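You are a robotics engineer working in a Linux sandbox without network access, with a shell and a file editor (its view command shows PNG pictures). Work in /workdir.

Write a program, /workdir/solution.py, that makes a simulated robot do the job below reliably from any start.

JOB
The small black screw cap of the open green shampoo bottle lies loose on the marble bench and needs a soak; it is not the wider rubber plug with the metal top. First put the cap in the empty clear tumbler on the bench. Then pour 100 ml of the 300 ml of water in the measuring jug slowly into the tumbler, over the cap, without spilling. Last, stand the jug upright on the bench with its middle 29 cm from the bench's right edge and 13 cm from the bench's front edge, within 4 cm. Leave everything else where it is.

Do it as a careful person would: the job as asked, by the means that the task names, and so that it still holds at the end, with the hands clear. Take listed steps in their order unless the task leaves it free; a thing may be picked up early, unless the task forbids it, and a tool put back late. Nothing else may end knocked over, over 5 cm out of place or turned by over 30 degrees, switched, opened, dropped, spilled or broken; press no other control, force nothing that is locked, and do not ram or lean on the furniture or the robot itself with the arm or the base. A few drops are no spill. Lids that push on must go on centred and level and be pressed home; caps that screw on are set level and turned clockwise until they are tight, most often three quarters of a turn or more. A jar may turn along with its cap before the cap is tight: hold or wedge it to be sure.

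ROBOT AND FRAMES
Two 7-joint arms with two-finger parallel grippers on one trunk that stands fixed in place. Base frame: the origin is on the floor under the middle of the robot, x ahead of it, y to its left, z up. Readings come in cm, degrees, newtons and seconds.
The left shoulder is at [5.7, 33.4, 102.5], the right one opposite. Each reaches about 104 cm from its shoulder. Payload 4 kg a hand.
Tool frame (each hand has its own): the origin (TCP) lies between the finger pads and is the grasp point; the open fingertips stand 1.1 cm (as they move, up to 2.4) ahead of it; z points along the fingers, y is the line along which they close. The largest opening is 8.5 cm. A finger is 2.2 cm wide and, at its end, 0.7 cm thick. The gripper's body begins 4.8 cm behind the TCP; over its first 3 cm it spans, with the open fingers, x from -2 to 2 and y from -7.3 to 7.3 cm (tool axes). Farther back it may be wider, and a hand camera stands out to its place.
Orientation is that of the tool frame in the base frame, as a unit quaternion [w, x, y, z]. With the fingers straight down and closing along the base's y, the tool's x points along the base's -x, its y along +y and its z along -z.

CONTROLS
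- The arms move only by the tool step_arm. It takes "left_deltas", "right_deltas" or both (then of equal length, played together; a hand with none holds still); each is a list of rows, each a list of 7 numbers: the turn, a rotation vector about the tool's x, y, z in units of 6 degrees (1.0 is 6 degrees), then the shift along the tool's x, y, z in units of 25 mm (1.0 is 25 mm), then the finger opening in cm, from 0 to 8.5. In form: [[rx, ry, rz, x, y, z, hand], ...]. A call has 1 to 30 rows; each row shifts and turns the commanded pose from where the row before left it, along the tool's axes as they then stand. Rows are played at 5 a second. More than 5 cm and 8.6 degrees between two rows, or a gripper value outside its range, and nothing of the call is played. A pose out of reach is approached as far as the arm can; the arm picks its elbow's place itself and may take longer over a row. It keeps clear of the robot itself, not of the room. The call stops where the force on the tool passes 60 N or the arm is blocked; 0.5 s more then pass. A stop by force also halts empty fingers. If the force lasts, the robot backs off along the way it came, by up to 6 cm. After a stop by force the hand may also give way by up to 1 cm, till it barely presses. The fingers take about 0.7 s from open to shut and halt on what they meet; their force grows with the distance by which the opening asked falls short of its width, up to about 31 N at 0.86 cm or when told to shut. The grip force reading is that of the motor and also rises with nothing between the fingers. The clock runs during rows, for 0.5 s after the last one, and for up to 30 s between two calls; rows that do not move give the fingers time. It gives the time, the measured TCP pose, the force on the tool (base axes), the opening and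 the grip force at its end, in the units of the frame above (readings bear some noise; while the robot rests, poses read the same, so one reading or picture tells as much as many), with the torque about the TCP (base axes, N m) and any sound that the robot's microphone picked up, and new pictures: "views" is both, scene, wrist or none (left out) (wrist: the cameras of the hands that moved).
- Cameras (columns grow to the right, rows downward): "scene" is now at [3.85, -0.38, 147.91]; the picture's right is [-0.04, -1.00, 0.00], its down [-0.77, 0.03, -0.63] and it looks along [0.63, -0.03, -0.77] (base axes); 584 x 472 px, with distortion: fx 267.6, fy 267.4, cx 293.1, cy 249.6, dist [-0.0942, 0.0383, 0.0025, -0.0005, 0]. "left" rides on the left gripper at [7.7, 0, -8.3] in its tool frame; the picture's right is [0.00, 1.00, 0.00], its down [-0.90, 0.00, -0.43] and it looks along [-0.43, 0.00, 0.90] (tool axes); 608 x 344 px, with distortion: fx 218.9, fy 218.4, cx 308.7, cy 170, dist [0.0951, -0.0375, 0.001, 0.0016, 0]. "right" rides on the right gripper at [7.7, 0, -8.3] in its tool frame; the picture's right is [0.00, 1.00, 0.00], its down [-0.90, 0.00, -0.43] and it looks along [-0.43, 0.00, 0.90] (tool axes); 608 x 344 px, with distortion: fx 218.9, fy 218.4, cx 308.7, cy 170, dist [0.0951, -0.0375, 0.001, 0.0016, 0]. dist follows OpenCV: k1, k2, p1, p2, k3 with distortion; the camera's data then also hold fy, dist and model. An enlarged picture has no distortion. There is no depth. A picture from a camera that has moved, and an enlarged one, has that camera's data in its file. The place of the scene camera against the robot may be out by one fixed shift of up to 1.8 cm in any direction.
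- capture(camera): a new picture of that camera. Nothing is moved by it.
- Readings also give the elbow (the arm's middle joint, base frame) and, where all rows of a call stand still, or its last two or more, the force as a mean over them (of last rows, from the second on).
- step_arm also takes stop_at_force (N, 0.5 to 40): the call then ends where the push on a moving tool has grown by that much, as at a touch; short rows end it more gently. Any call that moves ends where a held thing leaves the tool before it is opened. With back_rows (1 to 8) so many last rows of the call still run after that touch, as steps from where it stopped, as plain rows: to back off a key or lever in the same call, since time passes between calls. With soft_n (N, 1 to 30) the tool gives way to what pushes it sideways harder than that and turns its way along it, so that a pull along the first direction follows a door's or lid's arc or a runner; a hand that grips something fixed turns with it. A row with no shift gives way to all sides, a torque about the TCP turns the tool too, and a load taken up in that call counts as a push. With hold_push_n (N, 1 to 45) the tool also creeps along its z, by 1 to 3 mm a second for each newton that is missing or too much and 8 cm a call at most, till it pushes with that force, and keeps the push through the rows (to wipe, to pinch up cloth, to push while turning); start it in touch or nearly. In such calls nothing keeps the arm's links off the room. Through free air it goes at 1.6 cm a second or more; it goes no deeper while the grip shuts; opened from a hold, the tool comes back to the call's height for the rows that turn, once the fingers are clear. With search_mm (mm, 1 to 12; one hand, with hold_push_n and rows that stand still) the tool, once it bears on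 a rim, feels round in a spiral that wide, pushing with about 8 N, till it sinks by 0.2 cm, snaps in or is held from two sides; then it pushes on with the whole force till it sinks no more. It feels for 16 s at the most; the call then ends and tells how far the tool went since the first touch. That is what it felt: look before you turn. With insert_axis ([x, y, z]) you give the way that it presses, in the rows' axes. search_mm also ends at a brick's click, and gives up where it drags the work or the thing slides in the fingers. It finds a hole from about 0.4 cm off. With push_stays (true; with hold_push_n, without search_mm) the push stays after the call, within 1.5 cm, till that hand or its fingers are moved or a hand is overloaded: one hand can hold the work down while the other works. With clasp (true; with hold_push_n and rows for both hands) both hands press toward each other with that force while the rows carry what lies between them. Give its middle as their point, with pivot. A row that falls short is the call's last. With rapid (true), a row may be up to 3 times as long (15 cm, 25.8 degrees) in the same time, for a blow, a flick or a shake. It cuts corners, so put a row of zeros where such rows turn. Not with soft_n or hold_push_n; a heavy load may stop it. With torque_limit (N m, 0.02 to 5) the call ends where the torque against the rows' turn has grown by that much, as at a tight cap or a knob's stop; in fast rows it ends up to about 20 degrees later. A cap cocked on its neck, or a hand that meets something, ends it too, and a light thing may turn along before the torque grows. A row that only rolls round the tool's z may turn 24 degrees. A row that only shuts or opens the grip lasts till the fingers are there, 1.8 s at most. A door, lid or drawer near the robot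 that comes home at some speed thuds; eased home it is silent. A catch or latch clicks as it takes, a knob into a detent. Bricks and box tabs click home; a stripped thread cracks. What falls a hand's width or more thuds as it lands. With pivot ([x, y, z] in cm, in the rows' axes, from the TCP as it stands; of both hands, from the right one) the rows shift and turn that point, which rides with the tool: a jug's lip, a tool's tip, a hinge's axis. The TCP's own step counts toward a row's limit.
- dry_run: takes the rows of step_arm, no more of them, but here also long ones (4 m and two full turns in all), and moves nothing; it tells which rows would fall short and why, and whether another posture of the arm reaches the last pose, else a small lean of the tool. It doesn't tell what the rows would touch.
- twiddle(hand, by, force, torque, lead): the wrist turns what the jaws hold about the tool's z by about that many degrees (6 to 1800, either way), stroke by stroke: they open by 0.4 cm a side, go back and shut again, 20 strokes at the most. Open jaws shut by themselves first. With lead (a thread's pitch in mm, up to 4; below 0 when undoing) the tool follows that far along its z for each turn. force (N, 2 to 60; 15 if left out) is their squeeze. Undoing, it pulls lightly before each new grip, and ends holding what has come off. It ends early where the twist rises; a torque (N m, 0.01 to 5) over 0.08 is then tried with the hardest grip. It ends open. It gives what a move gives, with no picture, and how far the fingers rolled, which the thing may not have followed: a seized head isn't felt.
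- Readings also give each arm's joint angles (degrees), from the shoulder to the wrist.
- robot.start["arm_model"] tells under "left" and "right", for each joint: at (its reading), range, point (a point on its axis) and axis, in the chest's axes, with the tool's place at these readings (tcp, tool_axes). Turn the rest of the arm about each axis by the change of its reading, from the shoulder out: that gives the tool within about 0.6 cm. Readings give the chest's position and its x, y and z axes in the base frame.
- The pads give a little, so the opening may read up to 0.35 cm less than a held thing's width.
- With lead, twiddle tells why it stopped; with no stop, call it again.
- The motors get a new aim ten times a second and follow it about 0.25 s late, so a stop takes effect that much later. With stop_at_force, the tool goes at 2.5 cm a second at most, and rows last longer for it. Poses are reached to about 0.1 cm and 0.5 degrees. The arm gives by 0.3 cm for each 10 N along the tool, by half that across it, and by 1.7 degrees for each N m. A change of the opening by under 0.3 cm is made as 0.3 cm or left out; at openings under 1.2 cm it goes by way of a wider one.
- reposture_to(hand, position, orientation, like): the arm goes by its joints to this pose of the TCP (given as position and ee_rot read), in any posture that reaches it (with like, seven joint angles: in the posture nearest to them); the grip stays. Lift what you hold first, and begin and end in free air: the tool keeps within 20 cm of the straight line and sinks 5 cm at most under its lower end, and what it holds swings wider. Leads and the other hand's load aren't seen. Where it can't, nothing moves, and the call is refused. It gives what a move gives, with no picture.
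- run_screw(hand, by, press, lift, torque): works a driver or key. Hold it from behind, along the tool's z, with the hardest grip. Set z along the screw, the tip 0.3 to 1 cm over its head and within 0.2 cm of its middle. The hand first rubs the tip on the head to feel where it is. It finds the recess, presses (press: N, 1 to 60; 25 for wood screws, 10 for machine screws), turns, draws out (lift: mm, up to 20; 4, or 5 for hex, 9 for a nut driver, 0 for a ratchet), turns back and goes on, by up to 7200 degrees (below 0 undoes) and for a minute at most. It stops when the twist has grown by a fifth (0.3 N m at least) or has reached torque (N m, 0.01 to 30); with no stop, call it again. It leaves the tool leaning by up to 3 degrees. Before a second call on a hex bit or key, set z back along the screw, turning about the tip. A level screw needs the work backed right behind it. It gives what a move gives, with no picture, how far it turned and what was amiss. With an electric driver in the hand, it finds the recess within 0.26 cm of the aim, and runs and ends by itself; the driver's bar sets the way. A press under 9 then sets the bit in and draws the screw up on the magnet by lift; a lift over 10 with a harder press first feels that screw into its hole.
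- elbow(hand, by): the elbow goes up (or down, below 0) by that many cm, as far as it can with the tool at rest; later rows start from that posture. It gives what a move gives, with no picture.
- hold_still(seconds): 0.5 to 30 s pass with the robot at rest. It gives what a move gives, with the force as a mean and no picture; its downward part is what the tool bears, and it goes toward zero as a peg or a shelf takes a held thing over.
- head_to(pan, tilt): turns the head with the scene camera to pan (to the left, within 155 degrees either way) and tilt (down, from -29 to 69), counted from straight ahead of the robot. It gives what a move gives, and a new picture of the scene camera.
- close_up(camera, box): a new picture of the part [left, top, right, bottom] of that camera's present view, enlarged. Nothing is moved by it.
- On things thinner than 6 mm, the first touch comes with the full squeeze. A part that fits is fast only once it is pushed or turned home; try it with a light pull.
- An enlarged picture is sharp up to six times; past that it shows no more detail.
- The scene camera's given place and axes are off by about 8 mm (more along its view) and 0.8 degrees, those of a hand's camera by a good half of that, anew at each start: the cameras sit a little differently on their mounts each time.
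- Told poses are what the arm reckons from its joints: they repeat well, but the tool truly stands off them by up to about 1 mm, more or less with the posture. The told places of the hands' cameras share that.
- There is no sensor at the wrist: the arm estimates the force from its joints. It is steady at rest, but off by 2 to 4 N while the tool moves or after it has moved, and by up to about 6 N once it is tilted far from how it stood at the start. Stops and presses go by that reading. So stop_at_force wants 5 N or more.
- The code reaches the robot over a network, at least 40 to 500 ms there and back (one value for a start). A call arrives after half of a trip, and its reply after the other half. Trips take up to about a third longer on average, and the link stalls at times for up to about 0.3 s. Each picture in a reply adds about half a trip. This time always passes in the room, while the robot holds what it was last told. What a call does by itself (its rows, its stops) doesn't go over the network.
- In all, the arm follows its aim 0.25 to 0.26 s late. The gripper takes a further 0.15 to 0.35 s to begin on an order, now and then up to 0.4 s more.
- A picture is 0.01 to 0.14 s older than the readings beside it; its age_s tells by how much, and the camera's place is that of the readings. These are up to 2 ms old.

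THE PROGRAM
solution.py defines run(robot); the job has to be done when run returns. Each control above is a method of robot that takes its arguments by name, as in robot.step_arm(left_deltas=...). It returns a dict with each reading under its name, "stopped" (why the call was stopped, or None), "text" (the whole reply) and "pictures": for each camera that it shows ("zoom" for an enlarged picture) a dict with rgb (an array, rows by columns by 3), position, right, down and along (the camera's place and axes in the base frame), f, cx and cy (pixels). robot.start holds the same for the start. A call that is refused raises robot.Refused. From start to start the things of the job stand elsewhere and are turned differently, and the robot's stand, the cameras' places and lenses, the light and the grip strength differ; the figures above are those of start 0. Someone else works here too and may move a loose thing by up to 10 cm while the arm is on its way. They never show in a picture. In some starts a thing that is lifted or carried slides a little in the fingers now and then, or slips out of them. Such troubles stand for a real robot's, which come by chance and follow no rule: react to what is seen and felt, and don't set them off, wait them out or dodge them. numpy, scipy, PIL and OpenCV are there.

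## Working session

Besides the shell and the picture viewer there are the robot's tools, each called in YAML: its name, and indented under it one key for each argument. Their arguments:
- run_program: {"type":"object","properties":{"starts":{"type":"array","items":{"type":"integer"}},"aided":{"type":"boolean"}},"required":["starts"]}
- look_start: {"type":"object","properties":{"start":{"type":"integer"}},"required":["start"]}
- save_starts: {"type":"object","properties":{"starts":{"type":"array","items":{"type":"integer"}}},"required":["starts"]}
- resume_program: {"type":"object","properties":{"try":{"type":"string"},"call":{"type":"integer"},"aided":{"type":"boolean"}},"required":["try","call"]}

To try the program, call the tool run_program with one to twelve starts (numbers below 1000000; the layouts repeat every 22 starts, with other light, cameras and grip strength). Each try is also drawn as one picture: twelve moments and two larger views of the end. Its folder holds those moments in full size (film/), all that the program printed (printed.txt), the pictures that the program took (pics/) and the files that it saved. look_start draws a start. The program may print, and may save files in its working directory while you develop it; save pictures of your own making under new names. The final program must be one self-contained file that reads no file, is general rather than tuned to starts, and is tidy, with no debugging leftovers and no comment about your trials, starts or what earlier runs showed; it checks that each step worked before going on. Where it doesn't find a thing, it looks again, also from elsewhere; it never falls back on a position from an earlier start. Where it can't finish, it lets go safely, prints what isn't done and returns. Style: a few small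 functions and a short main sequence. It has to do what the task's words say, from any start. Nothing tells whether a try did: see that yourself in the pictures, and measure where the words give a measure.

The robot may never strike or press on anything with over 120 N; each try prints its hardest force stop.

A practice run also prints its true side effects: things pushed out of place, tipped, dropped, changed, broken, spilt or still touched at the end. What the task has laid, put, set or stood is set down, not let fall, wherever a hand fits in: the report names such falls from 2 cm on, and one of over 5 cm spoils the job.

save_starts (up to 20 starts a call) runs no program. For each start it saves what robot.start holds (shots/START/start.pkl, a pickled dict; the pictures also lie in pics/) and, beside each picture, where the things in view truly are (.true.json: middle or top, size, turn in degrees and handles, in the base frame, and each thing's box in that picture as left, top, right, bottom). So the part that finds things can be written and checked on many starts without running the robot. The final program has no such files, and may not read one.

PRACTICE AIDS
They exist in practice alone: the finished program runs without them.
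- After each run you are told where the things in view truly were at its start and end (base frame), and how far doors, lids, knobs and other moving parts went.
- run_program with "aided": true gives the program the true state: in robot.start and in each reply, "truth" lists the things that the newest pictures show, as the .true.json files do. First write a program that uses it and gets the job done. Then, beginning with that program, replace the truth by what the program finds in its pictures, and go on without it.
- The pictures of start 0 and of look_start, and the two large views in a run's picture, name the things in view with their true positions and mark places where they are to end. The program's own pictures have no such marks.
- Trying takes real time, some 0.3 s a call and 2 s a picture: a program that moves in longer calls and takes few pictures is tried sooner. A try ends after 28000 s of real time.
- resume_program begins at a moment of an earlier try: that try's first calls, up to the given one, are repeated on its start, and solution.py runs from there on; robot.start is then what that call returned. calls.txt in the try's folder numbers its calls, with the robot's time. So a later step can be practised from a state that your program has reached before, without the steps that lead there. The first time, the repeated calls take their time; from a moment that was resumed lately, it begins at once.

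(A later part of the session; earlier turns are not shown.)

```bash
cd /workdir; cat dev/p1_geometry.py dev/p2_plan.py
```

```text
"""Put the shampoo cap in the tumbler, pour 100 ml over it, stand the jug at its place.

Lengths are in cm and angles in degrees. A pose is a 4 x 4 matrix in the base frame.
"""
from itertools import product
from types import SimpleNamespace as Record

import cv2
import numpy as np
from scipy import ndimage
from scipy.spatial import cKDTree
from scipy.spatial.transform import Rotation

# The job.
WANTED_ML = 100.0
FROM_RIGHT, FROM_FRONT = 29.0, 13.0

# The things. The jug's frame has its origin under its axis and x toward the spout.
BENCH_Z = 80.0
CAP_Z = BENCH_Z + 0.85
TUMBLER_R, TUMBLER_H, TUMBLER_FLOOR, ML_PER_CM = 3.85, 9.1, 1.1, 34.5
JUG_R, JUG_FOOT_R, JUG_H = 5.76, 4.8, 14.55
JUG_MIDDLE = np.array([-1.2, 0.0, 0.0])
LIP = np.array([5.85, 0.0, 14.5])
BAR = np.array([-10.05, 0.0, 10.4])
HANDLE = np.array([(x, 0, 13.1) for x in np.arange(-6.2, -8.7, -0.6)] + [(-9.2, 0, 12.98), (-9.66, 0, 12.66), (-9.98, 0, 12.2)]
                  + [(-10.05, 0, z) for z in np.arange(11.6, 4.2, -0.6)])
SCALE_HEIGHTS = (1.7, 3.07, 4.37, 5.65, 6.87, 8.0, 9.15, 10.27, 11.3, 12.3)
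SCALE_BEARINGS = (117.5, 201.0)

# Pouring: no water runs at DRY_TILT, and some still follows while the jug is tipped back.
DRY_TILT, LAST_TILT, ML_PER_DEGREE, AFTERFLOW_ML = 54.0, 78.0, 17.5, 7.0

# Balls (x, y, z, radius) that cover a hand, in its tool frame.
FINGER_BALLS = [(0, y, z, 1.2) for y in (-2.2, 2.2) for z in (1.2, -0.8)]
HAND_BALLS = np.array(
    FINGER_BALLS
    + [(0, side * y, z, 2.1) for side in (-1, 1) for y, z in ((3.1, -3.6), (4.9, -7.2))]
    + [(0, 0, z, 4.2) for z in (-9, -13, -17, -21, -26)]
    + [(-3.9, 0, -10.8, 3.0), (8.3, 0, -10.4, 2.4), (5.8, -2.6, -15.6, 3.0), (5.8, 2.6, -15.6, 3.0)])
SIDES = {"left": 1, "right": -1}
UP = np.array([0.0, 0.0, 1.0])


class Trouble(Exception):
    """A step did not work out."""


# ---------------------------------------------------------------- geometry

def shift(offset):
    pose = np.tile(np.eye(4), (*np.shape(offset)[:-1], 1, 1))
    pose[..., :3, 3] = offset
    return pose


def spin(axis, angle):
    pose = np.tile(np.eye(4), (*np.shape(angle), 1, 1))
    pose[..., :3, :3] = Rotation.from_euler(axis, angle, degrees=True).as_matrix()
    return pose


def tool_pose(position, heading, dip):
    """The fingers point along heading, dip below level, with the camera on top."""
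    return shift(position) @ spin("z", heading) @ spin("y", dip + 90) @ spin("z", 180)


def standing(place, heading=0.0):
    return shift([place[0], place[1], BENCH_Z]) @ spin("z", heading)


def raised(pose, height):
    return shift(height * UP) @ pose


def backed(pose, distance):
    return pose @ shift(-distance * UP)


def carry(pose, points):
    """Points given in the frame of each pose, in the base frame."""
    return np.asarray(points) @ np.swapaxes(pose[..., :3, :3], -1, -2) + pose[..., None, :3, 3]


def bearing(vector):
    return np.degrees(np.arctan2(vector[1], vector[0]))


def ring(radius, height, count=72):
    angles = np.linspace(0, 2 * np.pi, count, endpoint=False)
    return np.column_stack([radius * np.cos(angles), radius * np.sin(angles), np.full(count, height)])


def turn_between(first, second):
    """The rotation vector, in the first pose's axes, that leads to the second."""
    relative = np.swapaxes(first[..., :3, :3], -1, -2) @ second[..., :3, :3]
    return Rotation.from_matrix(relative).as_rotvec(degrees=True)


def blend(first, second, part):
    pose = first + part * (second - first)
    turn = Rotation.from_rotvec(part * turn_between(first, second), degrees=True)
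    pose[..., :3, :3] = first[..., :3, :3] @ turn.as_matrix()
    return pose


def gap(first, second):
    return np.linalg.norm(first[..., :3, 3] - second[..., :3, 3], axis=-1)


def jug_shell(count=12):
    """Points on the jug's foot, wall and handle, in its frame."""
    wall = [ring(np.interp(z, (0, JUG_H), (JUG_FOOT_R, JUG_R)), z, count) for z in np.linspace(0, JUG_H, 6)]
    handle = [(BAR[0] - 0.5, 0, z) for z in (4, 7, 10, 13)] + [(-8, 0, 13.6)]
    return np.vstack([*wall, ring(2.0, 0, 4), handle])


def tumbler_shell(place):
    return carry(standing(place), np.vstack([ring(TUMBLER_R, z, 24) for z in np.linspace(1, TUMBLER_H, 7)]))


def lip_pose(tumbler, heading, tilt, lift=3.0):
    """The jug's pose on its way from upright beside the tumbler to pouring into it."""
    tilts = (0, 30, 45, 55, 62, 70, 80)
    ahead = np.interp(tilt, tilts, (-7.0, -2.8, -1.0, 0.0, 0.0, 0.0, 0.0))
    height = np.interp(tilt, tilts, (17.5, 15.2, 13.8, 13.0, 12.2, 11.5, 11.0))
    height += (lift - 3) * max(0, 1 - tilt / 55)
    return standing(tumbler, heading) @ shift([ahead, 0, height]) @ spin("y", tilt) @ shift(-LIP)


# ---------------------------------------------------------------- planning

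class Arm:
    """The kinematics of one arm, for many postures at once."""

    def __init__(self, start, side):
        model = start["arm_model"][side]
        axes, origin = np.array(start["chest axes"]), np.array(start["chest position"])
        self.side = side
        self.reference = np.array(model["at"])
        self.low, self.high = np.array(model["range"]).T
        self.points = model["point"] @ axes + origin
        self.axes = model["axis"] @ axes
        self.tool = shift(model["tcp"] @ axes + origin)
        self.tool[:3, :3] = Rotation.from_matrix((model["tool_axes"] @ axes).T).as_matrix()
        self.shoulder = self.points[1]
        self.parked = self.posture(40 * SIDES[side], 5, 82, 93)

    def posture(self, heading, shoulder, elbow, wrist, swivel=0.0, twist=0.0):
        return np.array([-SIDES[self.side] * heading, shoulder, swivel, elbow, twist, wrist, -twist])

    def forward(self, joints):
        """The tool poses, and a point on each joint with its axis."""
        frame, points, axes = np.tile(np.eye(4), (len(joints), 1, 1)), [], []
        for point, axis, angles in zip(self.points, self.axes, (joints - self.reference).T):
            rotation = frame[:, :3, :3]
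            points.append(rotation @ point + frame[:, :3, 3])
            axes.append(rotation @ axis)
            rotation[:] = rotation @ Rotation.from_rotvec(np.outer(angles, axis), degrees=True).as_matrix()
            frame[:, :3, 3] = points[-1] - rotation @ point
        return frame @ self.tool, np.stack(points, 1), np.stack(axes, 1)

    def reach(self, joints, targets, steps):
        """Go toward the targets by least joint motion, as the controller does."""
        for _ in range(steps):
            tool, points, axes = self.forward(joints)
            turn = tool[:, :3, :3] @ np.radians(turn_between(tool, targets))[..., None]
            error = np.hstack([targets[:, :3, 3] - tool[:, :3, 3], 30 * turn[..., 0]])
            jacobian = np.concatenate([np.cross(axes, tool[:, None, :3, 3] - points), 30 * axes], 2)
            normal = np.swapaxes(jacobian, 1, 2) @ jacobian + 4 * np.eye(6)
            step = np.degrees(jacobian @ np.linalg.solve(normal, error[..., None]))[..., 0]
            joints = joints + step / np.maximum(1, np.abs(step).max(1, keepdims=True) / 20)
        return joints, np.linalg.norm(error, axis=1)

    def balls(self, joints):
        """The centres and radii of balls that cover the hand and the arm."""
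        tool, points, _ = self.forward(joints)
        links = [points[:, a] + part * (points[:, a + 2] - points[:, a])
                 for a, parts in ((1, (0.5, 0.7, 0.85)), (3, np.linspace(0, 1, 6))) for part in parts]
        centres = np.concatenate([carry(tool, HAND_BALLS[:, :3]), np.stack(links, 1)], 1)
        return centres, np.r_[HAND_BALLS[:, 3], np.full(len(links), 5.5)]

    def clearance(self, joints, obstacles):
        """The least room between the arm and the obstacles, the bench, the trunk and the walls."""
        centres, radii = self.balls(joints)
        x, y, z = np.moveaxis(centres, -1, 0)
        inward = -SIDES[self.side] * y
        rooms = [obstacles.query(centres, distance_upper_bound=12)[0],
                 np.where(radii > 1.5, z - BENCH_Z, np.inf),
                 74 - np.abs(y),
                 np.maximum(x - 14, -inward - 14),
                 np.maximum(x - 42, 24 - inward)]
        return (np.min(rooms, 0) - radii).min(1)

    def strain(self, joints):
        """A cost that grows near the joints' ends, a straight elbow and a straight wrist."""
        margin = np.minimum(joints - self.low, self.high - joints).min(1)
        return (np.maximum(0, 22 - margin) ** 2 / 20 + np.where(margin < 7, np.inf, 0)
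                + np.maximum(0, 30 - joints[:, 3]) ** 2 / 20 + np.maximum(0, 18 - np.abs(joints[:, 5])) / 2)


def crowding(room):
    return np.where(room < 0.7, np.inf, 3 * np.maximum(0, 3.5 - room) ** 2)


def begin(arm, options, obstacles, wrist, twists=(0,)):
    """Plans that start at each option's pose, in postures that the arm can swing to from rest."""
    plans = []
    for option, swivel, twist in product(options, (-35, 0, 35), twists):
        heading = bearing(backed(option["pose"], 31)[:3, 3] - arm.shoulder)
        seed = arm.posture(heading, 40, 80, wrist, swivel, twist)
        plans.append(Record(**{"cost": 0.0, **option}, arm=arm, joints=seed))
    targets = np.array([plan.pose for plan in plans])
    joints, error = arm.reach(np.array([plan.joints for plan in plans]), targets, 30)
    room = np.min([arm.clearance(joints + part * (arm.parked - joints), obstacles)
                   for part in np.linspace(0, 0.9, 10)], 0)
    for plan, posture, cost in zip(plans, joints, crowding(room) + np.where(error > 0.1, np.inf, 0)):
        plan.joints = plan.first = posture
        plan.cost += cost + 0.01 * np.abs(posture - arm.parked).sum()
    return [plan for plan in plans if np.isfinite(plan.cost)]


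def extend(plans, route, obstacles, options=({},), load_obstacles=None, keep=40):
    """Continue each plan by each option along route(plan), and return the cheapest that work."""
    plans = [Record(**{**vars(plan), **option, "cost": plan.cost + option.get("cost", 0)})
             for plan in sorted(plans, key=lambda plan: plan.cost)[:keep] for option in options]
    if not plans:
        return []
    arm, joints = plans[0].arm, np.array([plan.joints for plan in plans])
    stations = np.array([[plan.pose, *route(plan)] for plan in plans]).swapaxes(0, 1)
    worst, travel = np.zeros(len(plans)), np.zeros(len(plans))
    for first, second in zip(stations, stations[1:]):
        count = int(max(gap(first, second).max() / 3, np.abs(turn_between(first, second)).max() / 9)) + 1
        for part in np.arange(1, count + 1) / count:
            live = np.isfinite(worst)
            if not live.any():
                return []
            target = blend(first[live], second[live], part)
            reached, error = arm.reach(joints[live], target, 3)
            room = arm.clearance(reached, obstacles)
            if load_obstacles:
                load = target @ np.linalg.inv([plan.grip for plan in plans])[live]
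                room = np.minimum(room, load_obstacles.query(
                    carry(load, jug_shell()), distance_upper_bound=6)[0].min(1) - 0.3)
            cost = arm.strain(reached) + crowding(room) + np.where(error > 0.3, np.inf, 0)
            worst[live] = np.maximum(worst[live], cost)
            travel[live] += np.abs(reached - joints[live]).sum(1)
            joints[live] = reached
    for plan, posture, pose, cost in zip(plans, joints, stations[-1], worst + 0.01 * travel):
        plan.joints, plan.pose, plan.cost = posture, pose, plan.cost + cost
    return [plan for plan in plans if np.isfinite(plan.cost)]


def cheapest(plans):
    return min(plans, key=lambda plan: plan.cost, default=None)


def obstacles_of(view, tumbler=True, jug=True):
    clouds = [view.clutter]
    if tumbler:
        clouds.append(tumbler_shell(view.tumbler))
    if jug:
        clouds.append(carry(view.jug, jug_shell(24)))
    return cKDTree(np.vstack(clouds))


def cap_pose(place, heading, dip, roll):
    """The fingertips take the cap by its upper half."""
    return backed(tool_pose([*place, BENCH_Z + 1.55], heading, dip) @ spin("z", roll), 1.7)


def drop_pose(tumbler, heading, dip):
    """The fingers are as deep in the tumbler as their links allow."""
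    return backed(tool_pose([*tumbler, BENCH_Z + TUMBLER_H + 0.75], heading, dip), -2.0)


def level(pose, height):
    return raised(pose, BENCH_Z + height - pose[2, 3])


def plan_drops(plans, view):
    """Ways to take the held cap over the tumbler and down into it."""
    options = [dict(turn=turn, dip=dip, cost=(90 - dip) / 4)
               for turn, dip in product((-50, -25, 0, 25, 50), (86, 78, 70, 62))]

    def inside(plan):
        return drop_pose(view.tumbler, bearing(view.tumbler - plan.arm.shoulder[:2]) + plan.turn, plan.dip)

    plans = extend(plans, lambda plan: [level(plan.pose, 17), level(inside(plan), 17)],
                   obstacles_of(view), options, keep=12)
    return extend(plans, lambda plan: [inside(plan)], obstacles_of(view, tumbler=False))


def plan_cap(arm, view):
    options = []
    for turn, dip, roll in product((-50, -25, 0, 25, 50), (86, 78, 70, 60), (-60, -30, 0, 30, 60, 90)):
        style = (bearing(view.cap - arm.shoulder[:2]) + turn, dip, roll)
        grasp = cap_pose(view.cap, *style)
        if abs(grasp[2, 1]) < 0.2:
            options.append(dict(pose=level(grasp, 22), grasp=grasp, style=style,
                                cost=30 * abs(grasp[2, 1]) + (90 - dip) / 8))
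    everything = obstacles_of(view)
    plans = extend(begin(arm, options, everything, 70), lambda plan: [plan.grasp], everything, keep=400)
    return plan_drops(plans, view)


def plan_grasps(arm, view, slants):
    """Ways to put one finger through the handle, from either side."""
    options = []
    for hand, dip, slant in product((-1, 1), (3, 14, 25, 36), slants):
        grip = tool_pose(BAR, hand * (90 - slant), dip)
        options.append(dict(grip=grip, pose=level(backed(view.jug @ grip, 7), 28),
                            cost=dip / 3 + abs(slant) / 2))
    everything = obstacles_of(view)
    plans = begin(arm, options, everything, -55, (-55, 55))
    plans = extend(plans, lambda plan: [backed(view.jug @ plan.grip, 7)], everything, keep=200)
    return extend(plans, lambda plan: [view.jug @ plan.grip], obstacles_of(view, jug=False))


def crossing(plan, first, second, height):
    """The tool's way when the jug goes from one pose to another with its foot at that height."""
    return [level(first, height) @ plan.grip, level(second, height) @ plan.grip, second @ plan.grip]


def lifts():
    return [dict(lift=height, cost=height / 2) for height in (3, 7.5, 12)]


def hidden(plan, view, tilt):
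    """A cost for the arm or the tilted jug standing between the head and the tumbler's near wall."""
    centres, radii = plan.arm.balls(plan.joints[None])
    jug = carry(lip_pose(view.tumbler, plan.heading, tilt), jug_shell())
    centres, radii = np.vstack([centres[0], jug]) - view.eye, np.r_[radii, np.zeros(len(jug))]
    sights = carry(standing(view.tumbler), np.vstack([ring(3.4, z, 8) for z in (1.5, 4)])) - view.eye
    sights /= np.linalg.norm(sights, axis=1, keepdims=True)
    room = (np.linalg.norm(np.cross(sights[:, None], centres), axis=2) - radii).min()
    return np.inf if room < 0.8 else max(0, 3 - room) ** 2


def plan_pours(plans, view):
    """Ways to bring the jug beside the tumbler and to tip it there, in the head's view."""
    others, clutter = obstacles_of(view, jug=False), obstacles_of(view, tumbler=False, jug=False)
    options = [dict(lift, heading=heading) for heading in range(75, 290, 15) for lift in lifts()]

    def tipped(plan, tilt):
        return lip_pose(view.tumbler, plan.heading, tilt, plan.lift)

    plans = extend(plans, lambda plan: crossing(plan, view.jug, tipped(plan, 0), plan.lift), others, options, others, 6)
    for plan in plans:
        plan.upright = plan.joints, plan.pose
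        plan.cost += 40 * view.failed_pours.count((plan.arm.side, plan.heading))
    for tilts in ((30, 45, DRY_TILT), (65,), (76,)):
        plans = extend(plans, lambda plan: [tipped(plan, tilt) @ plan.grip for tilt in tilts],
                       others, load_obstacles=clutter, keep=200)
        for plan in plans:
            plan.cost += hidden(plan, view, tilts[-1])
        plans = [plan for plan in plans if np.isfinite(plan.cost)]
    for plan in plans:
        plan.joints, plan.pose = plan.upright
    return plans


def plan_placings(plans, view, places, keep=6):
    """Ways to stand the held jug at one of the places and to draw the hand back."""
    others = obstacles_of(view, jug=False)
    options = [dict(place=place, drop=lift["lift"], cost=lift["cost"]) for place in places for lift in lifts()]
    plans = extend(plans, lambda plan: crossing(plan, plan.pose @ np.linalg.inv(plan.grip), plan.place, plan.drop),
                   others, options, others, keep)
    return extend(plans, lambda plan: [backed(plan.pose, 7), level(backed(plan.pose, 7), 28)], others, keep=400)


def goal_poses(view):
    return [standing(view.goal, heading) @ shift(-JUG_MIDDLE) for heading in range(0, 360, 20)]


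def plan_job(arms, view, pouring):
    """The best way to do all that is left for the jug with a single grasp."""
    found = []
    for arm in arms:
        plans = plan_grasps(arm, view, (0,))
        found += plan_placings(plan_pours(plans, view) if pouring else plans, view, goal_poses(view))
    return cheapest(found)


def plan_turning(arms, view, pouring):
    """A way to stand the jug elsewhere with its handle to one side; its cost includes the job from there."""
    spots = [(view.front + ahead, view.right + along) for ahead in (10, 15, 20) for along in range(18, 90, 6)]
    places = [standing(spot, heading) for spot in spots for heading in (70, 100, 260, 290)
              if np.linalg.norm(spot - view.goal) > 8 and np.linalg.norm(spot - view.tumbler) > 15]
    plans = [plan for arm in arms for plan in plan_placings(plan_grasps(arm, view, (0, -15, 15)), view, places, 3)]
    tried = []
    while plans and len(tried) < 10:
        plan = cheapest(plans)
        rest = plan_job(arms, Record(**{**vars(view), "jug": plan.place}), pouring)
        plan.cost += rest.cost if rest else 200
        tried.append(plan)
        plans = [other for other in plans
                 if gap(other.place, plan.place) > 9 or abs(turn_between(other.place, plan.place)[2]) > 1]
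    return cheapest(tried)
```

```bash
cd /workdir; cat dev/p4_vision.py
```

```text
# ---------------------------------------------------------------- vision

class Picture:
    """A picture that is read at points of the base frame; offset corrects the camera's place."""

    def __init__(self, data, offset=(0, 0, 0)):
        self.eye = data["position"] + np.asarray(offset)
        self.axes = np.array([data["right"], data["down"], data["along"]])
        self.focal = np.array([data["f"], data.get("fy", data["f"])])
        self.centre = np.array([data["cx"], data["cy"]])
        self.distortion = data.get("dist", np.zeros(5))
        self.colour = np.log(cv2.GaussianBlur(data["rgb"].astype(np.float32), (0, 0), 0.7) + 12)
        self.light = self.colour.mean(2)

    def pixels(self, points):
        x, y, depth = np.moveaxis((points - self.eye) @ self.axes.T, -1, 0)
        x, y = np.clip(np.array([x, y]) / np.maximum(depth, 0.01), -1.7, 1.7)
        k1, k2, p1, p2, _ = self.distortion
        square = x * x + y * y
        scale = 1 + k1 * square + k2 * square ** 2 + 2 * p1 * y + 2 * p2 * x
        return np.stack([x * scale + p2 * square, y * scale + p1 * square], -1) * self.focal + self.centre

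    def at(self, points, layer=None):
        """The layer's values where the points appear; not a number outside the picture."""
        layer = self.light if layer is None else layer
        return ndimage.map_coordinates(layer, np.moveaxis(self.pixels(points), -1, 0)[::-1], order=1, cval=np.nan)

    def across(self, curve, *distances, layer=None):
        """Values beside a curve, at these distances across the line of sight."""
        normal = np.cross(np.gradient(curve, axis=-2), curve - self.eye)
        normal /= np.linalg.norm(normal, axis=-1, keepdims=True)
        return [self.at(curve + distance * normal, layer) for distance in distances]


def stitch(tiles):
    """One picture from enlarged pictures that share a camera's place and axes."""
    focal = tiles[0]["f"]
    corners = [(np.array(corner) - (tile["cx"], tile["cy"])) * focal / tile["f"]
               for tile in tiles for corner in ((0, 0), tile["rgb"].shape[1::-1])]
    centre, (width, height) = -np.min(corners, 0), np.ptp(corners, axis=0).astype(int)
    whole = np.zeros((height, width, 3), np.uint8)
    for tile in tiles:
        scale = focal / tile["f"]
        placing = np.c_[scale * np.eye(2), centre - scale * np.array([tile["cx"], tile["cy"]])]
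        cv2.warpAffine(tile["rgb"], placing, (width, height), whole, borderMode=cv2.BORDER_TRANSPARENT)
    return {**tiles[0], "rgb": whole, "cx": centre[0], "cy": centre[1]}


def search(score, start, spans, step):
    """The parameters with the best score on a grid around start, which is refined twice."""
    best, spans = np.array(start, float), np.array(spans, float)
    step = np.broadcast_to(step, spans.shape)
    for _ in range(3):
        axes = [np.arange(-round(span / size), round(span / size) + 1) * size for span, size in zip(spans, step)]
        grid = best + np.stack(np.meshgrid(*axes), -1).reshape(-1, len(best))
        scores = np.concatenate([score(part) for part in np.array_split(grid, len(grid) // 4000 + 1)])
        best, spans, step = grid[np.argmax(scores)], np.minimum(spans, step), step / 3
    return best, scores.max()


def locate(picture, score, place, spans, step=0.4):
    return search(lambda places: score(picture, places), place, spans, step)


def support(contrast, enough):
    """How much of a curve shows the contrast, up to 1."""
    return np.nan_to_num(np.tanh(np.maximum(contrast / enough, -0.3))).mean(-1)


def pad_offset(picture, tool, opening):
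    """The error of a hand camera's place in the tool frame, from where the finger pads appear."""
    inner, outer, tip = opening / 2, opening / 2 + 0.7, 2.4 - 0.1 * (opening / 2 - 0.6) ** 2
    outline = [(1.1, outer, tip - 1.2), (1.1, outer, tip), (1.1, inner, tip), (-1.1, inner, tip),
               (-1.1, inner, tip - 3.7)]
    top = [(1.1, inner, tip), (1.1, inner, tip - 3.7), (1.1, outer, tip - 3.7)]
    edges = np.array([np.linspace(a, b, 8)[1:-1] * (1, side, 1)
                      for side in (1, -1) for line in (outline, top) for a, b in zip(line, line[1:])])

    def score(offsets):
        left, right = picture.across(carry(tool, edges - offsets[:, None, None]), -0.08, 0.08)
        return support(np.abs(left - right), 0.5).mean(-1)

    return search(score, (0, 0, 0), (1.2, 1.2, 1.2), 0.1)


def tumbler_score(picture, places):
    left, middle, right = picture.across(places[:, None] + ring(TUMBLER_R, TUMBLER_H, 48), -0.35, 0, 0.35)
    return support(np.minimum(left, right) - middle, 0.3)


def rim_score(picture, places):
    left, middle, right = picture.across(places[:, None] + ring(JUG_R, JUG_H, 60), -0.3, 0, 0.3)
    return support(middle - np.maximum(left, right), 0.1)


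def handle_score(picture, poses):
    """A smooth bar with an edge on either side."""
    values = np.array(picture.across(carry(poses, HANDLE), -0.72, -0.47, 0.72, 0.47))
    edges = np.abs(ndimage.uniform_filter1d(np.nan_to_num(values[::2] - values[1::2]), 3))
    roughness = np.abs(np.gradient(values[1::2], axis=-1))
    return support(edges - roughness, 0.12).mean(0)


def scale_score(picture, poses):
    """The red marks of the two scales: short and long by turns."""
    marks = [(start + along, z) for start in SCALE_BEARINGS for index, z in enumerate(SCALE_HEIGHTS)
             for along in (1.5, 5, 8.5, 13, 17)[:5 if index % 2 else 3]]
    angles, heights = np.array(marks).T
    points = carry(spin("z", angles), np.c_[4.8 + 0.059 * heights, 0 * heights, heights][:, None])[:, 0]
    red = picture.colour[..., 0] - picture.colour[..., 1]
    under, on, over = (picture.at(carry(poses, points + step * UP), red) for step in (-0.5, 0, 0.5))
    return support(on - (under + over) / 2, 0.12)


def jug_score(picture, poses):
    return (rim_score(picture, poses[:, :3, 3]) + handle_score(picture, poses) + scale_score(picture, poses)) / 3


def fit_jug(picture, guess, spans):
    """The jug's best pose near the guess, shifted and turned about its handle, and how well it fits."""
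    def poses(changes):
        return guess @ shift(BAR + changes[..., :3]) @ spin("z", changes[..., 3]) @ shift(-BAR)

    change, quality = search(lambda changes: jug_score(picture, poses(changes)), np.zeros(4), spans, (0.2, 0.2, 0.2, 1.5))
    return poses(change), quality


def cap_score(picture, places):
    """A small black spot with the bright bench all round it."""
    sight = places - picture.eye
    sideways = np.cross(sight, picture.axes[1])
    axes = np.stack([sideways, np.cross(sight, sideways)], 1)
    circle = ring(1, 0, 12)[:, :2] @ (axes / np.linalg.norm(axes, axis=2, keepdims=True))
    core, inner, edge, near, far = (picture.at(places[:, None] + radius * circle)
                                    for radius in (0.25, 0.7, 1.0, 1.4, 1.85))
    black = np.maximum(core, inner).max(1, keepdims=True)
    dimmest_around = np.sort(np.maximum(near, far), 1)[:, :4]
    return 0.8 * support(dimmest_around - black, 0.6) + 0.2 * support(near - edge, 1.5)


def find_edge(picture, ends, across, span):
    """Where a straight edge of the bench, bright on its inner side, crosses the middle of ends."""
    line, lean = np.linspace(*ends, 40), np.linspace(-1, 1, 40)

    def score(guesses):
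        points = line + (guesses[:, :1] + guesses[:, 1:] * lean)[..., None] * across
        return support(picture.at(points + 0.3 * across) - picture.at(points - 0.3 * across), 0.5)

    (along, _), quality = search(score, (0, 0), (span, 1), 0.2)
    if quality < 0.12:
        raise Trouble("an edge of the bench is not seen")
    return line.mean(0) @ across + along


def find_clutter(picture, view):
    """Points that may belong to the dark or coloured things on the bench, judged by their outlines."""
    strip = np.linspace((view.front + 3, view.right + 5, BENCH_Z), (view.front + 15, view.right + 100, BENCH_Z), 99)
    tint = picture.colour - [np.nanmedian(picture.at(strip, layer)) for layer in np.moveaxis(picture.colour, 2, 0)]
    red, green, blue = np.moveaxis(tint, 2, 0)
    anything = (tint.mean(2) < -0.8) | (np.ptp(tint, axis=2) > 0.35)
    bottle = anything & (green - np.maximum(red, blue) > 0.05)
    tub = (red - green > 0.35) & (green - blue > 0.1)
    cells = np.array(list(product(np.arange(view.front + 1, view.front + 45), np.arange(view.right + 1, 66))))
    for place, radius in ((view.jug[:2, 3], JUG_R + 1), (view.tumbler, TUMBLER_R + 1), (view.cap, 2.7)):
        cells = cells[np.linalg.norm(cells - place, axis=1) > radius]
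    points = []
    for mask, tallest, overhang in ((anything, 3.5, 0), (bottle, 5.5, 1), (tub, 11.5, 3)):
        mask = ndimage.binary_opening(ndimage.binary_closing(mask, np.ones((3, 3))), np.ones((5, 5)))
        feet = cells[picture.at(np.insert(cells, 2, BENCH_Z + 1.2, 1), mask.astype(float)) > 0.3]
        columns = cells[cKDTree(feet).query(cells)[0] <= overhang]
        points += [np.insert(columns, 2, BENCH_Z + height, 1) for height in np.arange(0.5, tallest + 0.1)]
    return np.vstack(points)


def water_volume(picture, foot):
    """The ml in the tumbler, from the darker, bluer band over the water line; None if no line shows."""
    heights = np.arange(TUMBLER_FLOOR, 7, 0.02)
    turns = spin("z", bearing(picture.eye - foot) + np.arange(-54, 55, 2))
    wall = foot + carry(turns, np.c_[3.2 + 0.045 * heights, 0 * heights, heights])
    values = picture.at(wall, picture.colour @ (-3, 1, 1))
    steps = np.nan_to_num(np.median(17.5 * ndimage.gaussian_filter1d(values, 7, order=1), 0))
    return ML_PER_CM * (heights[np.argmax(steps)] - TUMBLER_FLOOR) if steps.max() > 0.13 else None
```

```bash
cd /workdir; cat dev/p3_robot.py dev/p5_job.py dev/footer.py
```

```text
# ---------------------------------------------------------------- the robot

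class Bot:
    """The robot with its latest readings."""

    def __init__(self, robot):
        self.robot, self.state = robot, dict(robot.start)
        self.arms = {side: Arm(robot.start, side) for side in SIDES}
        self.opening = dict.fromkeys(SIDES, 8.5)
        self.head = None
        self.head_offset = np.zeros(3)
        self.hand_offsets = {side: (np.zeros(3), 0.0) for side in SIDES}

    def call(self, control, **arguments):
        try:
            reply = getattr(self.robot, control)(**arguments)
        except self.robot.Refused as refusal:
            raise Trouble(f"{control} was refused: {refusal}") from None
        self.state.update(reply)
        return reply

    def pose(self, side):
        pose = shift(self.state[f"{side}_position"])
        pose[:3, :3] = Rotation.from_quat(np.roll(self.state[f"{side}_ee_rot"], -1)).as_matrix()
        return pose

    def follow(self, side, poses, **options):
        """Play one row for each pose. Returns why the arm stopped early, if it did."""
        rows = [[*turn_between(a, b) / 6, *(np.linalg.inv(a) @ b)[:3, 3] / 2.5, self.opening[side]]
                for a, b in zip([self.pose(side), *poses], poses)]
        for first in range(0, len(rows), 30):
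            deltas = {f"{side}_deltas": np.array(rows[first:first + 30]).tolist()}
            stopped = self.call("step_arm", **deltas, **options)["stopped"]
            if stopped:
                return stopped
        return None

    def move(self, side, *stations, speed=15.0, **options):
        """Go through the stations, easing in and out, and make sure of arriving."""
        poses = []
        for a, b in zip([self.pose(side), *stations], stations):
            length = max(gap(a, b), np.linalg.norm(turn_between(a, b)) / 2.2)
            count = int(7.9 * length / speed) + 1
            poses += [blend(a, b, (1 - np.cos(np.pi * step / count)) / 2) for step in range(1, count + 1)]
        stopped = self.follow(side, poses, **options)
        reached = self.pose(side)
        if stopped or gap(reached, stations[-1]) > 0.8 or np.linalg.norm(turn_between(reached, stations[-1])) > 3:
            raise Trouble(f"the {side} hand did not arrive: {stopped or 'it fell short'}")

    def swing(self, side, joints):
        """Take an empty hand through free air to the posture."""
        pose = self.arms[side].forward(joints[None])[0][0]
        orientation = np.roll(Rotation.from_matrix(pose[:3, :3]).as_quat(), 1)
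        reply = self.call("reposture_to", hand=side, position=pose[:3, 3].tolist(),
                          orientation=orientation.tolist(), like=joints.tolist())
        if reply["stopped"]:
            raise Trouble(f"the {side} arm was stopped: {reply['stopped']}")

    def park(self, side):
        if np.abs(self.state[f"{side}_joint angles"] - self.arms[side].parked).max() > 8:
            self.swing(side, self.arms[side].parked)

    def grip(self, side, opening):
        """Drive the fingers and return the width at which they end."""
        self.opening[side] = opening
        self.call("step_arm", **{f"{side}_deltas": [[0, 0, 0, 0, 0, 0, opening]]})
        return self.state[f"{side}_opening"]

    def here(self, side, **details):
        """A plan that starts from the arm's present posture."""
        joints = np.array(self.state[f"{side}_joint angles"])
        return Record(arm=self.arms[side], joints=joints, pose=self.pose(side), cost=0.0, **details)

    def zoom(self, place, size):
        """The data of the head camera's enlarged picture of a place, size cm high."""
        rows, columns = self.head.light.shape
        middle = self.head.pixels(place - self.head_offset)
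        half = self.head.focal * size / 2 / np.linalg.norm(place - self.head.eye) * (columns / rows, 1)
        box = np.clip([middle - half, middle + half], 0, (columns, rows)).round().astype(int)
        return self.call("close_up", camera="scene", box=box.ravel().tolist())["pictures"]["zoom"]

    def head_picture(self, place, size):
        return Picture(self.zoom(np.array(place), size), self.head_offset)

    def panorama(self):
        """The whole bench, put together from three enlarged pictures."""
        self.head = Picture(self.call("head_to", pan=0, tilt=42)["pictures"]["scene"])
        return Picture(stitch([self.zoom(np.array([78, y, BENCH_Z]), 46) for y in (42, 0, -42)]), self.head_offset)

    def hand_picture(self, side):
        data, tool = self.call("capture", camera=side)["pictures"][side], self.pose(side)
        if self.opening[side] > 3:
            fit = pad_offset(Picture(data), tool, self.state[f"{side}_opening"])
            self.hand_offsets[side] = max(fit, self.hand_offsets[side], key=lambda pair: pair[1])
        return Picture(data, tool[:3, :3] @ self.hand_offsets[side][0])


# ---------------------------------------------------------------- looking round

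def viewpoints(bot, panorama):
    """The head's picture, and then, as long as they are asked for, pictures from above by the hands."""
    yield panorama
    for side, heading in product(SIDES, (5, -25)):
        bot.grip(side, 8.5)
        bot.swing(side, bot.arms[side].posture(SIDES[side] * heading, 22, 62, 90))
        picture = bot.hand_picture(side)
        bot.park(side)
        yield picture


def find_vessel(bot, panorama, name, score):
    """The place of a vessel's foot, its height too being judged by the size of its rim."""
    for picture in viewpoints(bot, panorama):
        place, _ = locate(picture, score, (80, 0, BENCH_Z), (22, 62, 0), 0.3)
        place, quality = locate(picture, score, place, (3, 2, 3), 0.2)
        if quality > 0.4:
            return place, picture
    raise Trouble(f"the {name} is not seen")


def on_bench(picture, score, place):
    return locate(picture, score, [*place[:2], BENCH_Z], (3, 2, 0), 0.2)[0][:2]


def jug_pose(picture, place):
    place, _ = locate(picture, rim_score, place, (3, 2, 3), 0.2)
    poses = shift(place) @ spin("z", np.arange(360))
    heading = np.argmax(handle_score(picture, poses) + scale_score(picture, poses))
    return standing(on_bench(picture, rim_score, place), heading)


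def survey(bot):
    """Where the vessels and the bench's edges are, seen with both arms out of the way."""
    withdraw(bot)
    panorama = bot.panorama()
    tumbler, tumbler_picture = find_vessel(bot, panorama, "tumbler", tumbler_score)
    jug, jug_picture = find_vessel(bot, panorama, "jug", rim_score)
    if not bot.head_offset.any() and tumbler_picture is jug_picture:
        bot.head_offset[2] = BENCH_Z - (tumbler[2] + jug[2]) / 2
        panorama.eye += bot.head_offset
    if jug_picture is panorama:
        jug_picture = bot.head_picture(jug + 7 * UP, 26)
    front = find_edge(panorama, [(66, y, BENCH_Z - 2) for y in (-45, -5)], np.array([1, 0, 0]), 14)
    right = find_edge(panorama, [(front + x, -55, BENCH_Z) for x in (1, 42)], np.array([0, 1, 0]), 14) - 0.5
    return Record(tumbler=on_bench(tumbler_picture, tumbler_score, tumbler), jug=jug_pose(jug_picture, jug),
                  front=front, right=right, goal=np.array([front + FROM_FRONT, right + FROM_RIGHT]),
                  eye=panorama.eye), panorama


def find_cap(bot, panorama, view):
    """The cap's place on the bench, or None if it lies in the tumbler."""
    middle, spans = (view.front + 15, view.right + 56, CAP_Z), (14, 55, 0)
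    for picture in viewpoints(bot, panorama):
        place, quality = locate(picture, cap_score, middle, spans)
        inside, inside_quality = locate(picture, cap_score, [*view.tumbler, CAP_Z + TUMBLER_FLOOR], (3, 3, 0))
        if inside_quality > max(0.55, quality - 0.1) and np.linalg.norm(inside[:2] - view.tumbler) < 3.0:
            return None
        if quality > 0.65 and np.linalg.norm(place[:2] - view.tumbler) > TUMBLER_R + 0.5:
            return place[:2]
    raise Trouble("the cap is not seen")


def realign(bot, view, error, name):
    """Correct the head camera, and what it has seen, by the error that a hand camera shows."""
    if np.linalg.norm(bot.head_offset[:2] + error) > 3.5:
        raise Trouble(f"the {name} is no longer where it was")
    bot.head_offset[:2] += error
    for places in (view.cap, view.tumbler, view.goal, view.jug[:2, 3], view.clutter[:, :2]):
        places += error


def confirm(bot, name, score, place):
    """Make sure that the head does not see the thing somewhere else by now."""
    picture = bot.head_picture([*place, BENCH_Z + 9], 34)
    found, quality = locate(picture, score, [*place, BENCH_Z], (11, 11, 0))
    if quality > 0.4 and np.linalg.norm(found[:2] - place) > 2:
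        raise Trouble(f"the {name} is no longer where it was")


# ---------------------------------------------------------------- the cap

def pick_cap(bot, view, plan):
    side = plan.arm.side
    bot.grip(side, 4.2)
    bot.swing(side, plan.first)
    for span, height in ((4, 8), (1.2, 0)):
        found, quality = locate(bot.hand_picture(side), cap_score, [*view.cap, CAP_Z], (span, span, 0), 0.2)
        if quality < 0.4:
            raise Trouble("the cap is no longer where it was")
        realign(bot, view, found[:2] - view.cap, "cap")
        grasp = cap_pose(view.cap, *plan.style)
        if height:
            confirm(bot, "tumbler", tumbler_score, view.tumbler)
        bot.move(side, level(grasp, height) if height else grasp, speed=12)
    if not 1.3 < bot.grip(side, 0) < 2.7:
        raise Trouble("the fingers missed the cap")


def drop_cap(bot, view, side):
    """Go over the tumbler until the hand camera sees it right below, then lower the cap into it."""
    for _ in range(4):
        plan = cheapest(plan_drops([bot.here(side)], view))
        if plan is None:
            raise Trouble("the cap can't be taken to the tumbler")
        bot.move(side, level(bot.pose(side), 17), level(plan.pose, 17))
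        found, quality = locate(bot.hand_picture(side), tumbler_score, [*view.tumbler, BENCH_Z], (11, 11, 0), 0.25)
        if quality < 0.25:
            break
        error, view.tumbler = found[:2] - view.tumbler, found[:2]
        if np.linalg.norm(error) < 1.5:
            inside = shift([*error, 0]) @ plan.pose
            bot.move(side, level(inside, 14), inside, speed=8)
            bot.grip(side, 2.7)
            bot.move(side, level(inside, 22))
            return
    raise Trouble("the tumbler is not seen from above")


def move_cap(bot, view):
    plan = cheapest([plan for arm in bot.arms.values() for plan in plan_cap(arm, view)])
    if plan is None:
        raise Trouble("no hand can get at the cap")
    side = plan.arm.side
    pick_cap(bot, view, plan)
    source = bot.pose(side)
    try:
        drop_cap(bot, view, side)
    except Trouble:
        if 1.3 < bot.grip(side, 0) < 2.7:
            bot.move(side, level(bot.pose(side), 17), level(source, 17), source)
        raise


# ---------------------------------------------------------------- the jug

def take_jug(bot, view, plan):
    side = plan.arm.side
    bot.grip(side, 3.6)
    bot.swing(side, plan.first)
    confirm(bot, "jug", rim_score, view.jug[:2, 3])
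    bot.move(side, backed(view.jug @ plan.grip, 7))
    found, quality = fit_jug(bot.hand_picture(side), view.jug, (2.2, 2.8, 0.2, 10))
    if quality < 0.3:
        raise Trouble("the jug's handle is not where it was seen")
    realign(bot, view, (found - view.jug)[:2, 3], "jug")
    view.jug = level(found, 0)
    confirm(bot, "tumbler", tumbler_score, view.tumbler)
    bot.move(side, backed(view.jug @ plan.grip, 5), view.jug @ plan.grip, speed=8)
    if not 0.8 < bot.grip(side, 0) < 1.7:
        raise Trouble("the fingers missed the handle")


def held_jug(bot, plan):
    return bot.pose(plan.arm.side) @ np.linalg.inv(plan.grip)


def check_grip(bot, plan):
    """See how the jug sits in the fingers now, as it may have slid."""
    side = plan.arm.side
    found, quality = fit_jug(bot.hand_picture(side), held_jug(bot, plan), (0.2, 1.2, 1.6, 6))
    if quality > 0.25:
        plan.grip = np.linalg.inv(found) @ bot.pose(side)


def set_down(bot, plan, place, height):
    """Carry the jug to the place with its foot at that height, lower it gently and let it go."""
    side, jug = plan.arm.side, held_jug(bot, plan)
    bot.move(side, *crossing(plan, standing(jug[:2, 3], bearing(jug[:2, 0])), place, height)[:2], speed=12)
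    check_grip(bot, plan)
    bot.move(side, raised(place @ plan.grip, 1.2), speed=10)
    bot.follow(side, [raised(place @ plan.grip, above) for above in np.arange(1.05, -0.4, -0.15)], stop_at_force=6)
    bot.grip(side, 3.6)


def put_back(bot, view, plan):
    """Stand the jug where it came from, going over the tumbler's height if the arm can."""
    try:
        set_down(bot, plan, view.jug, 11)
    except Trouble:
        set_down(bot, plan, view.jug, 4)


def tip(bot, view, plan, tilt, rate):
    """Tip the jug along its pouring path, at so many degrees a second."""
    start = np.degrees(np.arccos(min(1, held_jug(bot, plan)[2, 2])))
    tilts = np.linspace(start, tilt, int(5 * abs(tilt - start) / rate) + 2)[1:]
    poses = [lip_pose(view.tumbler, plan.heading, angle, plan.lift) @ plan.grip for angle in tilts]
    stopped = bot.follow(plan.arm.side, poses)
    if stopped or gap(bot.pose(plan.arm.side), poses[-1]) > 0.8:
        raise Trouble(f"the jug could not be tipped: {stopped or 'the hand fell short'}")


def read_tumbler(bot, view):
    """The tumbler's place and the water in it, by the head camera."""
    picture = bot.head_picture([*view.tumbler, BENCH_Z + 5], 17)
    foot, quality = locate(picture, tumbler_score, [*view.tumbler, BENCH_Z], (2, 2, 0), 0.25)
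    if quality < 0.33:
        raise Trouble("the tumbler is not seen under the jug")
    return foot[:2], water_volume(picture, foot)


def pour_round(bot, view, plan, done):
    """Tip by small steps while the water rises, the last step by what is missing; then stop and read."""
    tilt = max(DRY_TILT + 4, done.tilt)
    aim = tilt + (WANTED_ML - done.ml) / ML_PER_DEGREE
    tip(bot, view, plan, tilt, 8)
    while tilt < min(aim, LAST_TILT):
        done.tilt = tilt = aim if aim < tilt + 1.7 else tilt + 1.4
        tip(bot, view, plan, tilt, 2.5)
        _, volume = read_tumbler(bot, view)
        if tilt < aim and (volume or not done.ml):
            done.ml = volume or 0
            aim = tilt + (WANTED_ML - AFTERFLOW_ML - done.ml) / ML_PER_DEGREE
    tip(bot, view, plan, DRY_TILT, 15)
    done.ml = read_tumbler(bot, view)[1] or 0


def pour(bot, view, plan, done):
    beside = lip_pose(view.tumbler, plan.heading, 0, plan.lift)
    bot.move(plan.arm.side, *crossing(plan, view.jug, beside, plan.lift)[:2], speed=12)
    check_grip(bot, plan)
    try:
        tip(bot, view, plan, DRY_TILT, 14)
        check_grip(bot, plan)
        view.tumbler, volume = read_tumbler(bot, view)
        done.ml = volume or done.ml
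        while not poured(done):
            pour_round(bot, view, plan, done)
    except Trouble:
        view.failed_pours.append((plan.arm.side, plan.heading))
        done.tilt -= 3
        raise
    finally:
        tip(bot, view, plan, 0, 16)


def move_jug(bot, view, done):
    """Pour, if that is still to do, and stand the jug at its place; or else turn it for a better grasp."""
    arms, pouring = bot.arms.values(), not poured(done)
    plan = plan_job(arms, view, pouring)
    if plan is None or plan.cost > 55:
        turning = plan_turning(arms, view, pouring)
        if turning and (plan is None or turning.cost + 10 < plan.cost):
            plan, pouring = turning, False
    if plan is None:
        raise Trouble("no hand can get at the jug")
    goal = view.goal.copy()
    take_jug(bot, view, plan)
    try:
        if pouring:
            pour(bot, view, plan, done)
        set_down(bot, plan, shift([*view.goal - goal, 0]) @ plan.place, plan.drop)
    except Trouble:
        put_back(bot, view, plan)
        raise


# ---------------------------------------------------------------- the job

def withdraw(bot):
    """Draw a hand that is down at the bench back along its fingers, and park both arms."""
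    for side in SIDES:
        pose = bot.pose(side)
        if bot.opening[side] == 0:
            if bot.state[f"{side}_opening"] > 0.6 and pose[2, 3] > BENCH_Z + BAR[2] + 2.5:
                bot.follow(side, [raised(pose, -depth) for depth in np.arange(0.4, pose[2, 3] - BENCH_Z - 3, 0.4)],
                           stop_at_force=6)
            bot.grip(side, 3.2)
            pose = bot.pose(side)
        if pose[2, 3] < BENCH_Z + 20:
            back = backed(pose, 7) if pose[2, 2] > -0.7 else raised(pose, 4)
            bot.move(side, back, level(back, 28))
        bot.park(side)


def poured(done):
    return done.ml >= WANTED_ML - 7 or done.tilt >= LAST_TILT


def next_step(bot, done, failed_pours):
    """Look at the bench and do the first thing that is not done."""
    view, panorama = survey(bot)
    cap = None if done.cap else find_cap(bot, panorama, view)
    done.cap = cap is None
    done.jug = np.linalg.norm(carry(view.jug, [JUG_MIDDLE])[0, :2] - view.goal) < 2.2
    view.cap = view.tumbler.copy() if done.cap else cap
    view.clutter, view.failed_pours = find_clutter(panorama, view), failed_pours
    if not done.cap:
        move_cap(bot, view)
    elif not (poured(done) and done.jug):
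        done.jug = False
        move_jug(bot, view, done)


def attempt(step, *arguments):
    try:
        step(*arguments)
    except Trouble as trouble:
        print(f"Trouble: {trouble}.")


def run(robot):
    bot, done, failed_pours = Bot(robot), Record(cap=False, ml=0.0, tilt=0.0, jug=False), []
    for _ in range(12):
        attempt(next_step, bot, done, failed_pours)
        attempt(withdraw, bot)
        if done.cap and poured(done) and done.jug:
            break
    print("The cap is in the tumbler." if done.cap else "NOT DONE: the cap is not in the tumbler.")
    print(f"{'' if abs(done.ml - WANTED_ML) < 15 else 'NOT DONE: '}{done.ml:.0f} ml have been poured.")
    print("The jug stands at its place." if done.jug else "NOT DONE: the jug is not at its place.")


# ---- DEV FOOTER
import pickle as _pk, time as _tm, os as _os
np.set_printoptions(precision=2, suppress=True, linewidth=200)
_L = open('log.txt', 'w'); _n = [0]; _T0 = _tm.time(); _B = [None]
def _log(*a): print(f'[{_B[0].state["time_s"] if _B[0] else 0:6.1f} {_tm.time()-_T0:5.0f}]', *a, file=_L, flush=True)
_call = Bot.call
def _logged(self, control, **k):
    _B[0] = self; r = _call(self, control, **k); _n[0] += 1
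    if r.get('stopped'): _log('STOP', _n[0], control, r['stopped'])
    for cam, pic in (r.get('pictures') or {}).items():
        _os.makedirs('d', exist_ok=True)
        st = {q: v for q, v in self.state.items() if q not in ('pictures', 'arm_model', 'truth')}
        _pk.dump(dict(pic=pic, state=st, truth=r.get('truth'), offset=self.head_offset.copy(), hand=dict(self.hand_offsets)), open(f'd/{_n[0]:03d}_{cam}.pkl', 'wb'))
    return r
Bot.call = _logged
def _brief(x):
    if isinstance(x, Record):
        d = {k: v for k, v in vars(x).items() if k in ('cost', 'heading', 'lift', 'drop', 'style', 'tumbler', 'goal', 'ml', 'tilt')}
        if hasattr(x, 'arm'): d['side'] = x.arm.side
        if hasattr(x, 'grip'): d['gdip'] = np.degrees(np.arcsin(-x.grip[2, 2]))
        for k in ('place', 'jug'):
            if isinstance(getattr(x, k, 0), np.ndarray): d[k] = _brief(getattr(x, k))
        return ' '.join(f'{k}={_brief(v)}' for k, v in d.items())
    if isinstance(x, np.ndarray) and x.shape == (4, 4): return f'{x[:3, 3]}@{bearing(x[:2, 0]):.0f}'
    if isinstance(x, (tuple, list)): return '(' + ', '.join(_brief(y) for y in x if not isinstance(y, (Picture, Bot))) + ')'
    if isinstance(x, float): return f'{x:.2f}'
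    return getattr(x, '__name__', None) or str(x)
def _wrap(name, args=None):
    f = globals()[name]
    def g(*a, **k):
        if args is not None and name in ('take_jug', 'pick_cap', 'set_down', 'pour'):
            _log(_n[0], '>', name, _brief([a[i] for i in args])); _pk.dump([x for x in a[1:] if not isinstance(x, Bot)] and [{q: v for q, v in vars(x).items() if q != 'arm'} if isinstance(x, Record) else x for x in a[1:]], open(f'd/{_n[0]:03d}_{name}.dat', 'wb')); return f(*a, **k)
        try: r = f(*a, **k)
        except Trouble as e: _log(_n[0], name, 'TROUBLE', e); raise
        _log(_n[0], name, _brief([a[i] for i in args or ()]), '->', _brief(r)); return r
    globals()[name] = g
for _name, _a in dict(locate=[1], fit_jug=None, survey=None, find_cap=None, realign=[2], take_jug=[2], pick_cap=[2], set_down=[2, 3], pour=[], tip=[3], water_volume=None, pad_offset=None, next_step=[1], withdraw=None).items(): _wrap(_name, _a)
_cg = check_grip
def check_grip(bot, plan):
    g0 = plan.__dict__.setdefault('grip0', plan.grip); _cg(bot, plan); e = g0 @ np.linalg.inv(plan.grip)
    _log(_n[0], 'check_grip bar', carry(e, [BAR])[0] - BAR, 'yaw', round(bearing(e[:2, 0]), 1))
_grip = Bot.grip
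def _g(self, side, o): w = _grip(self, side, o); _log(_n[0], 'grip', side, o, w, self.state[side + '_ft_force']); return w
Bot.grip = _g
_run = run
def run(robot):
    _run(robot); _log('END')
    if robot.start.get('truth'): robot.head_to(pan=150, tilt=-20)
```

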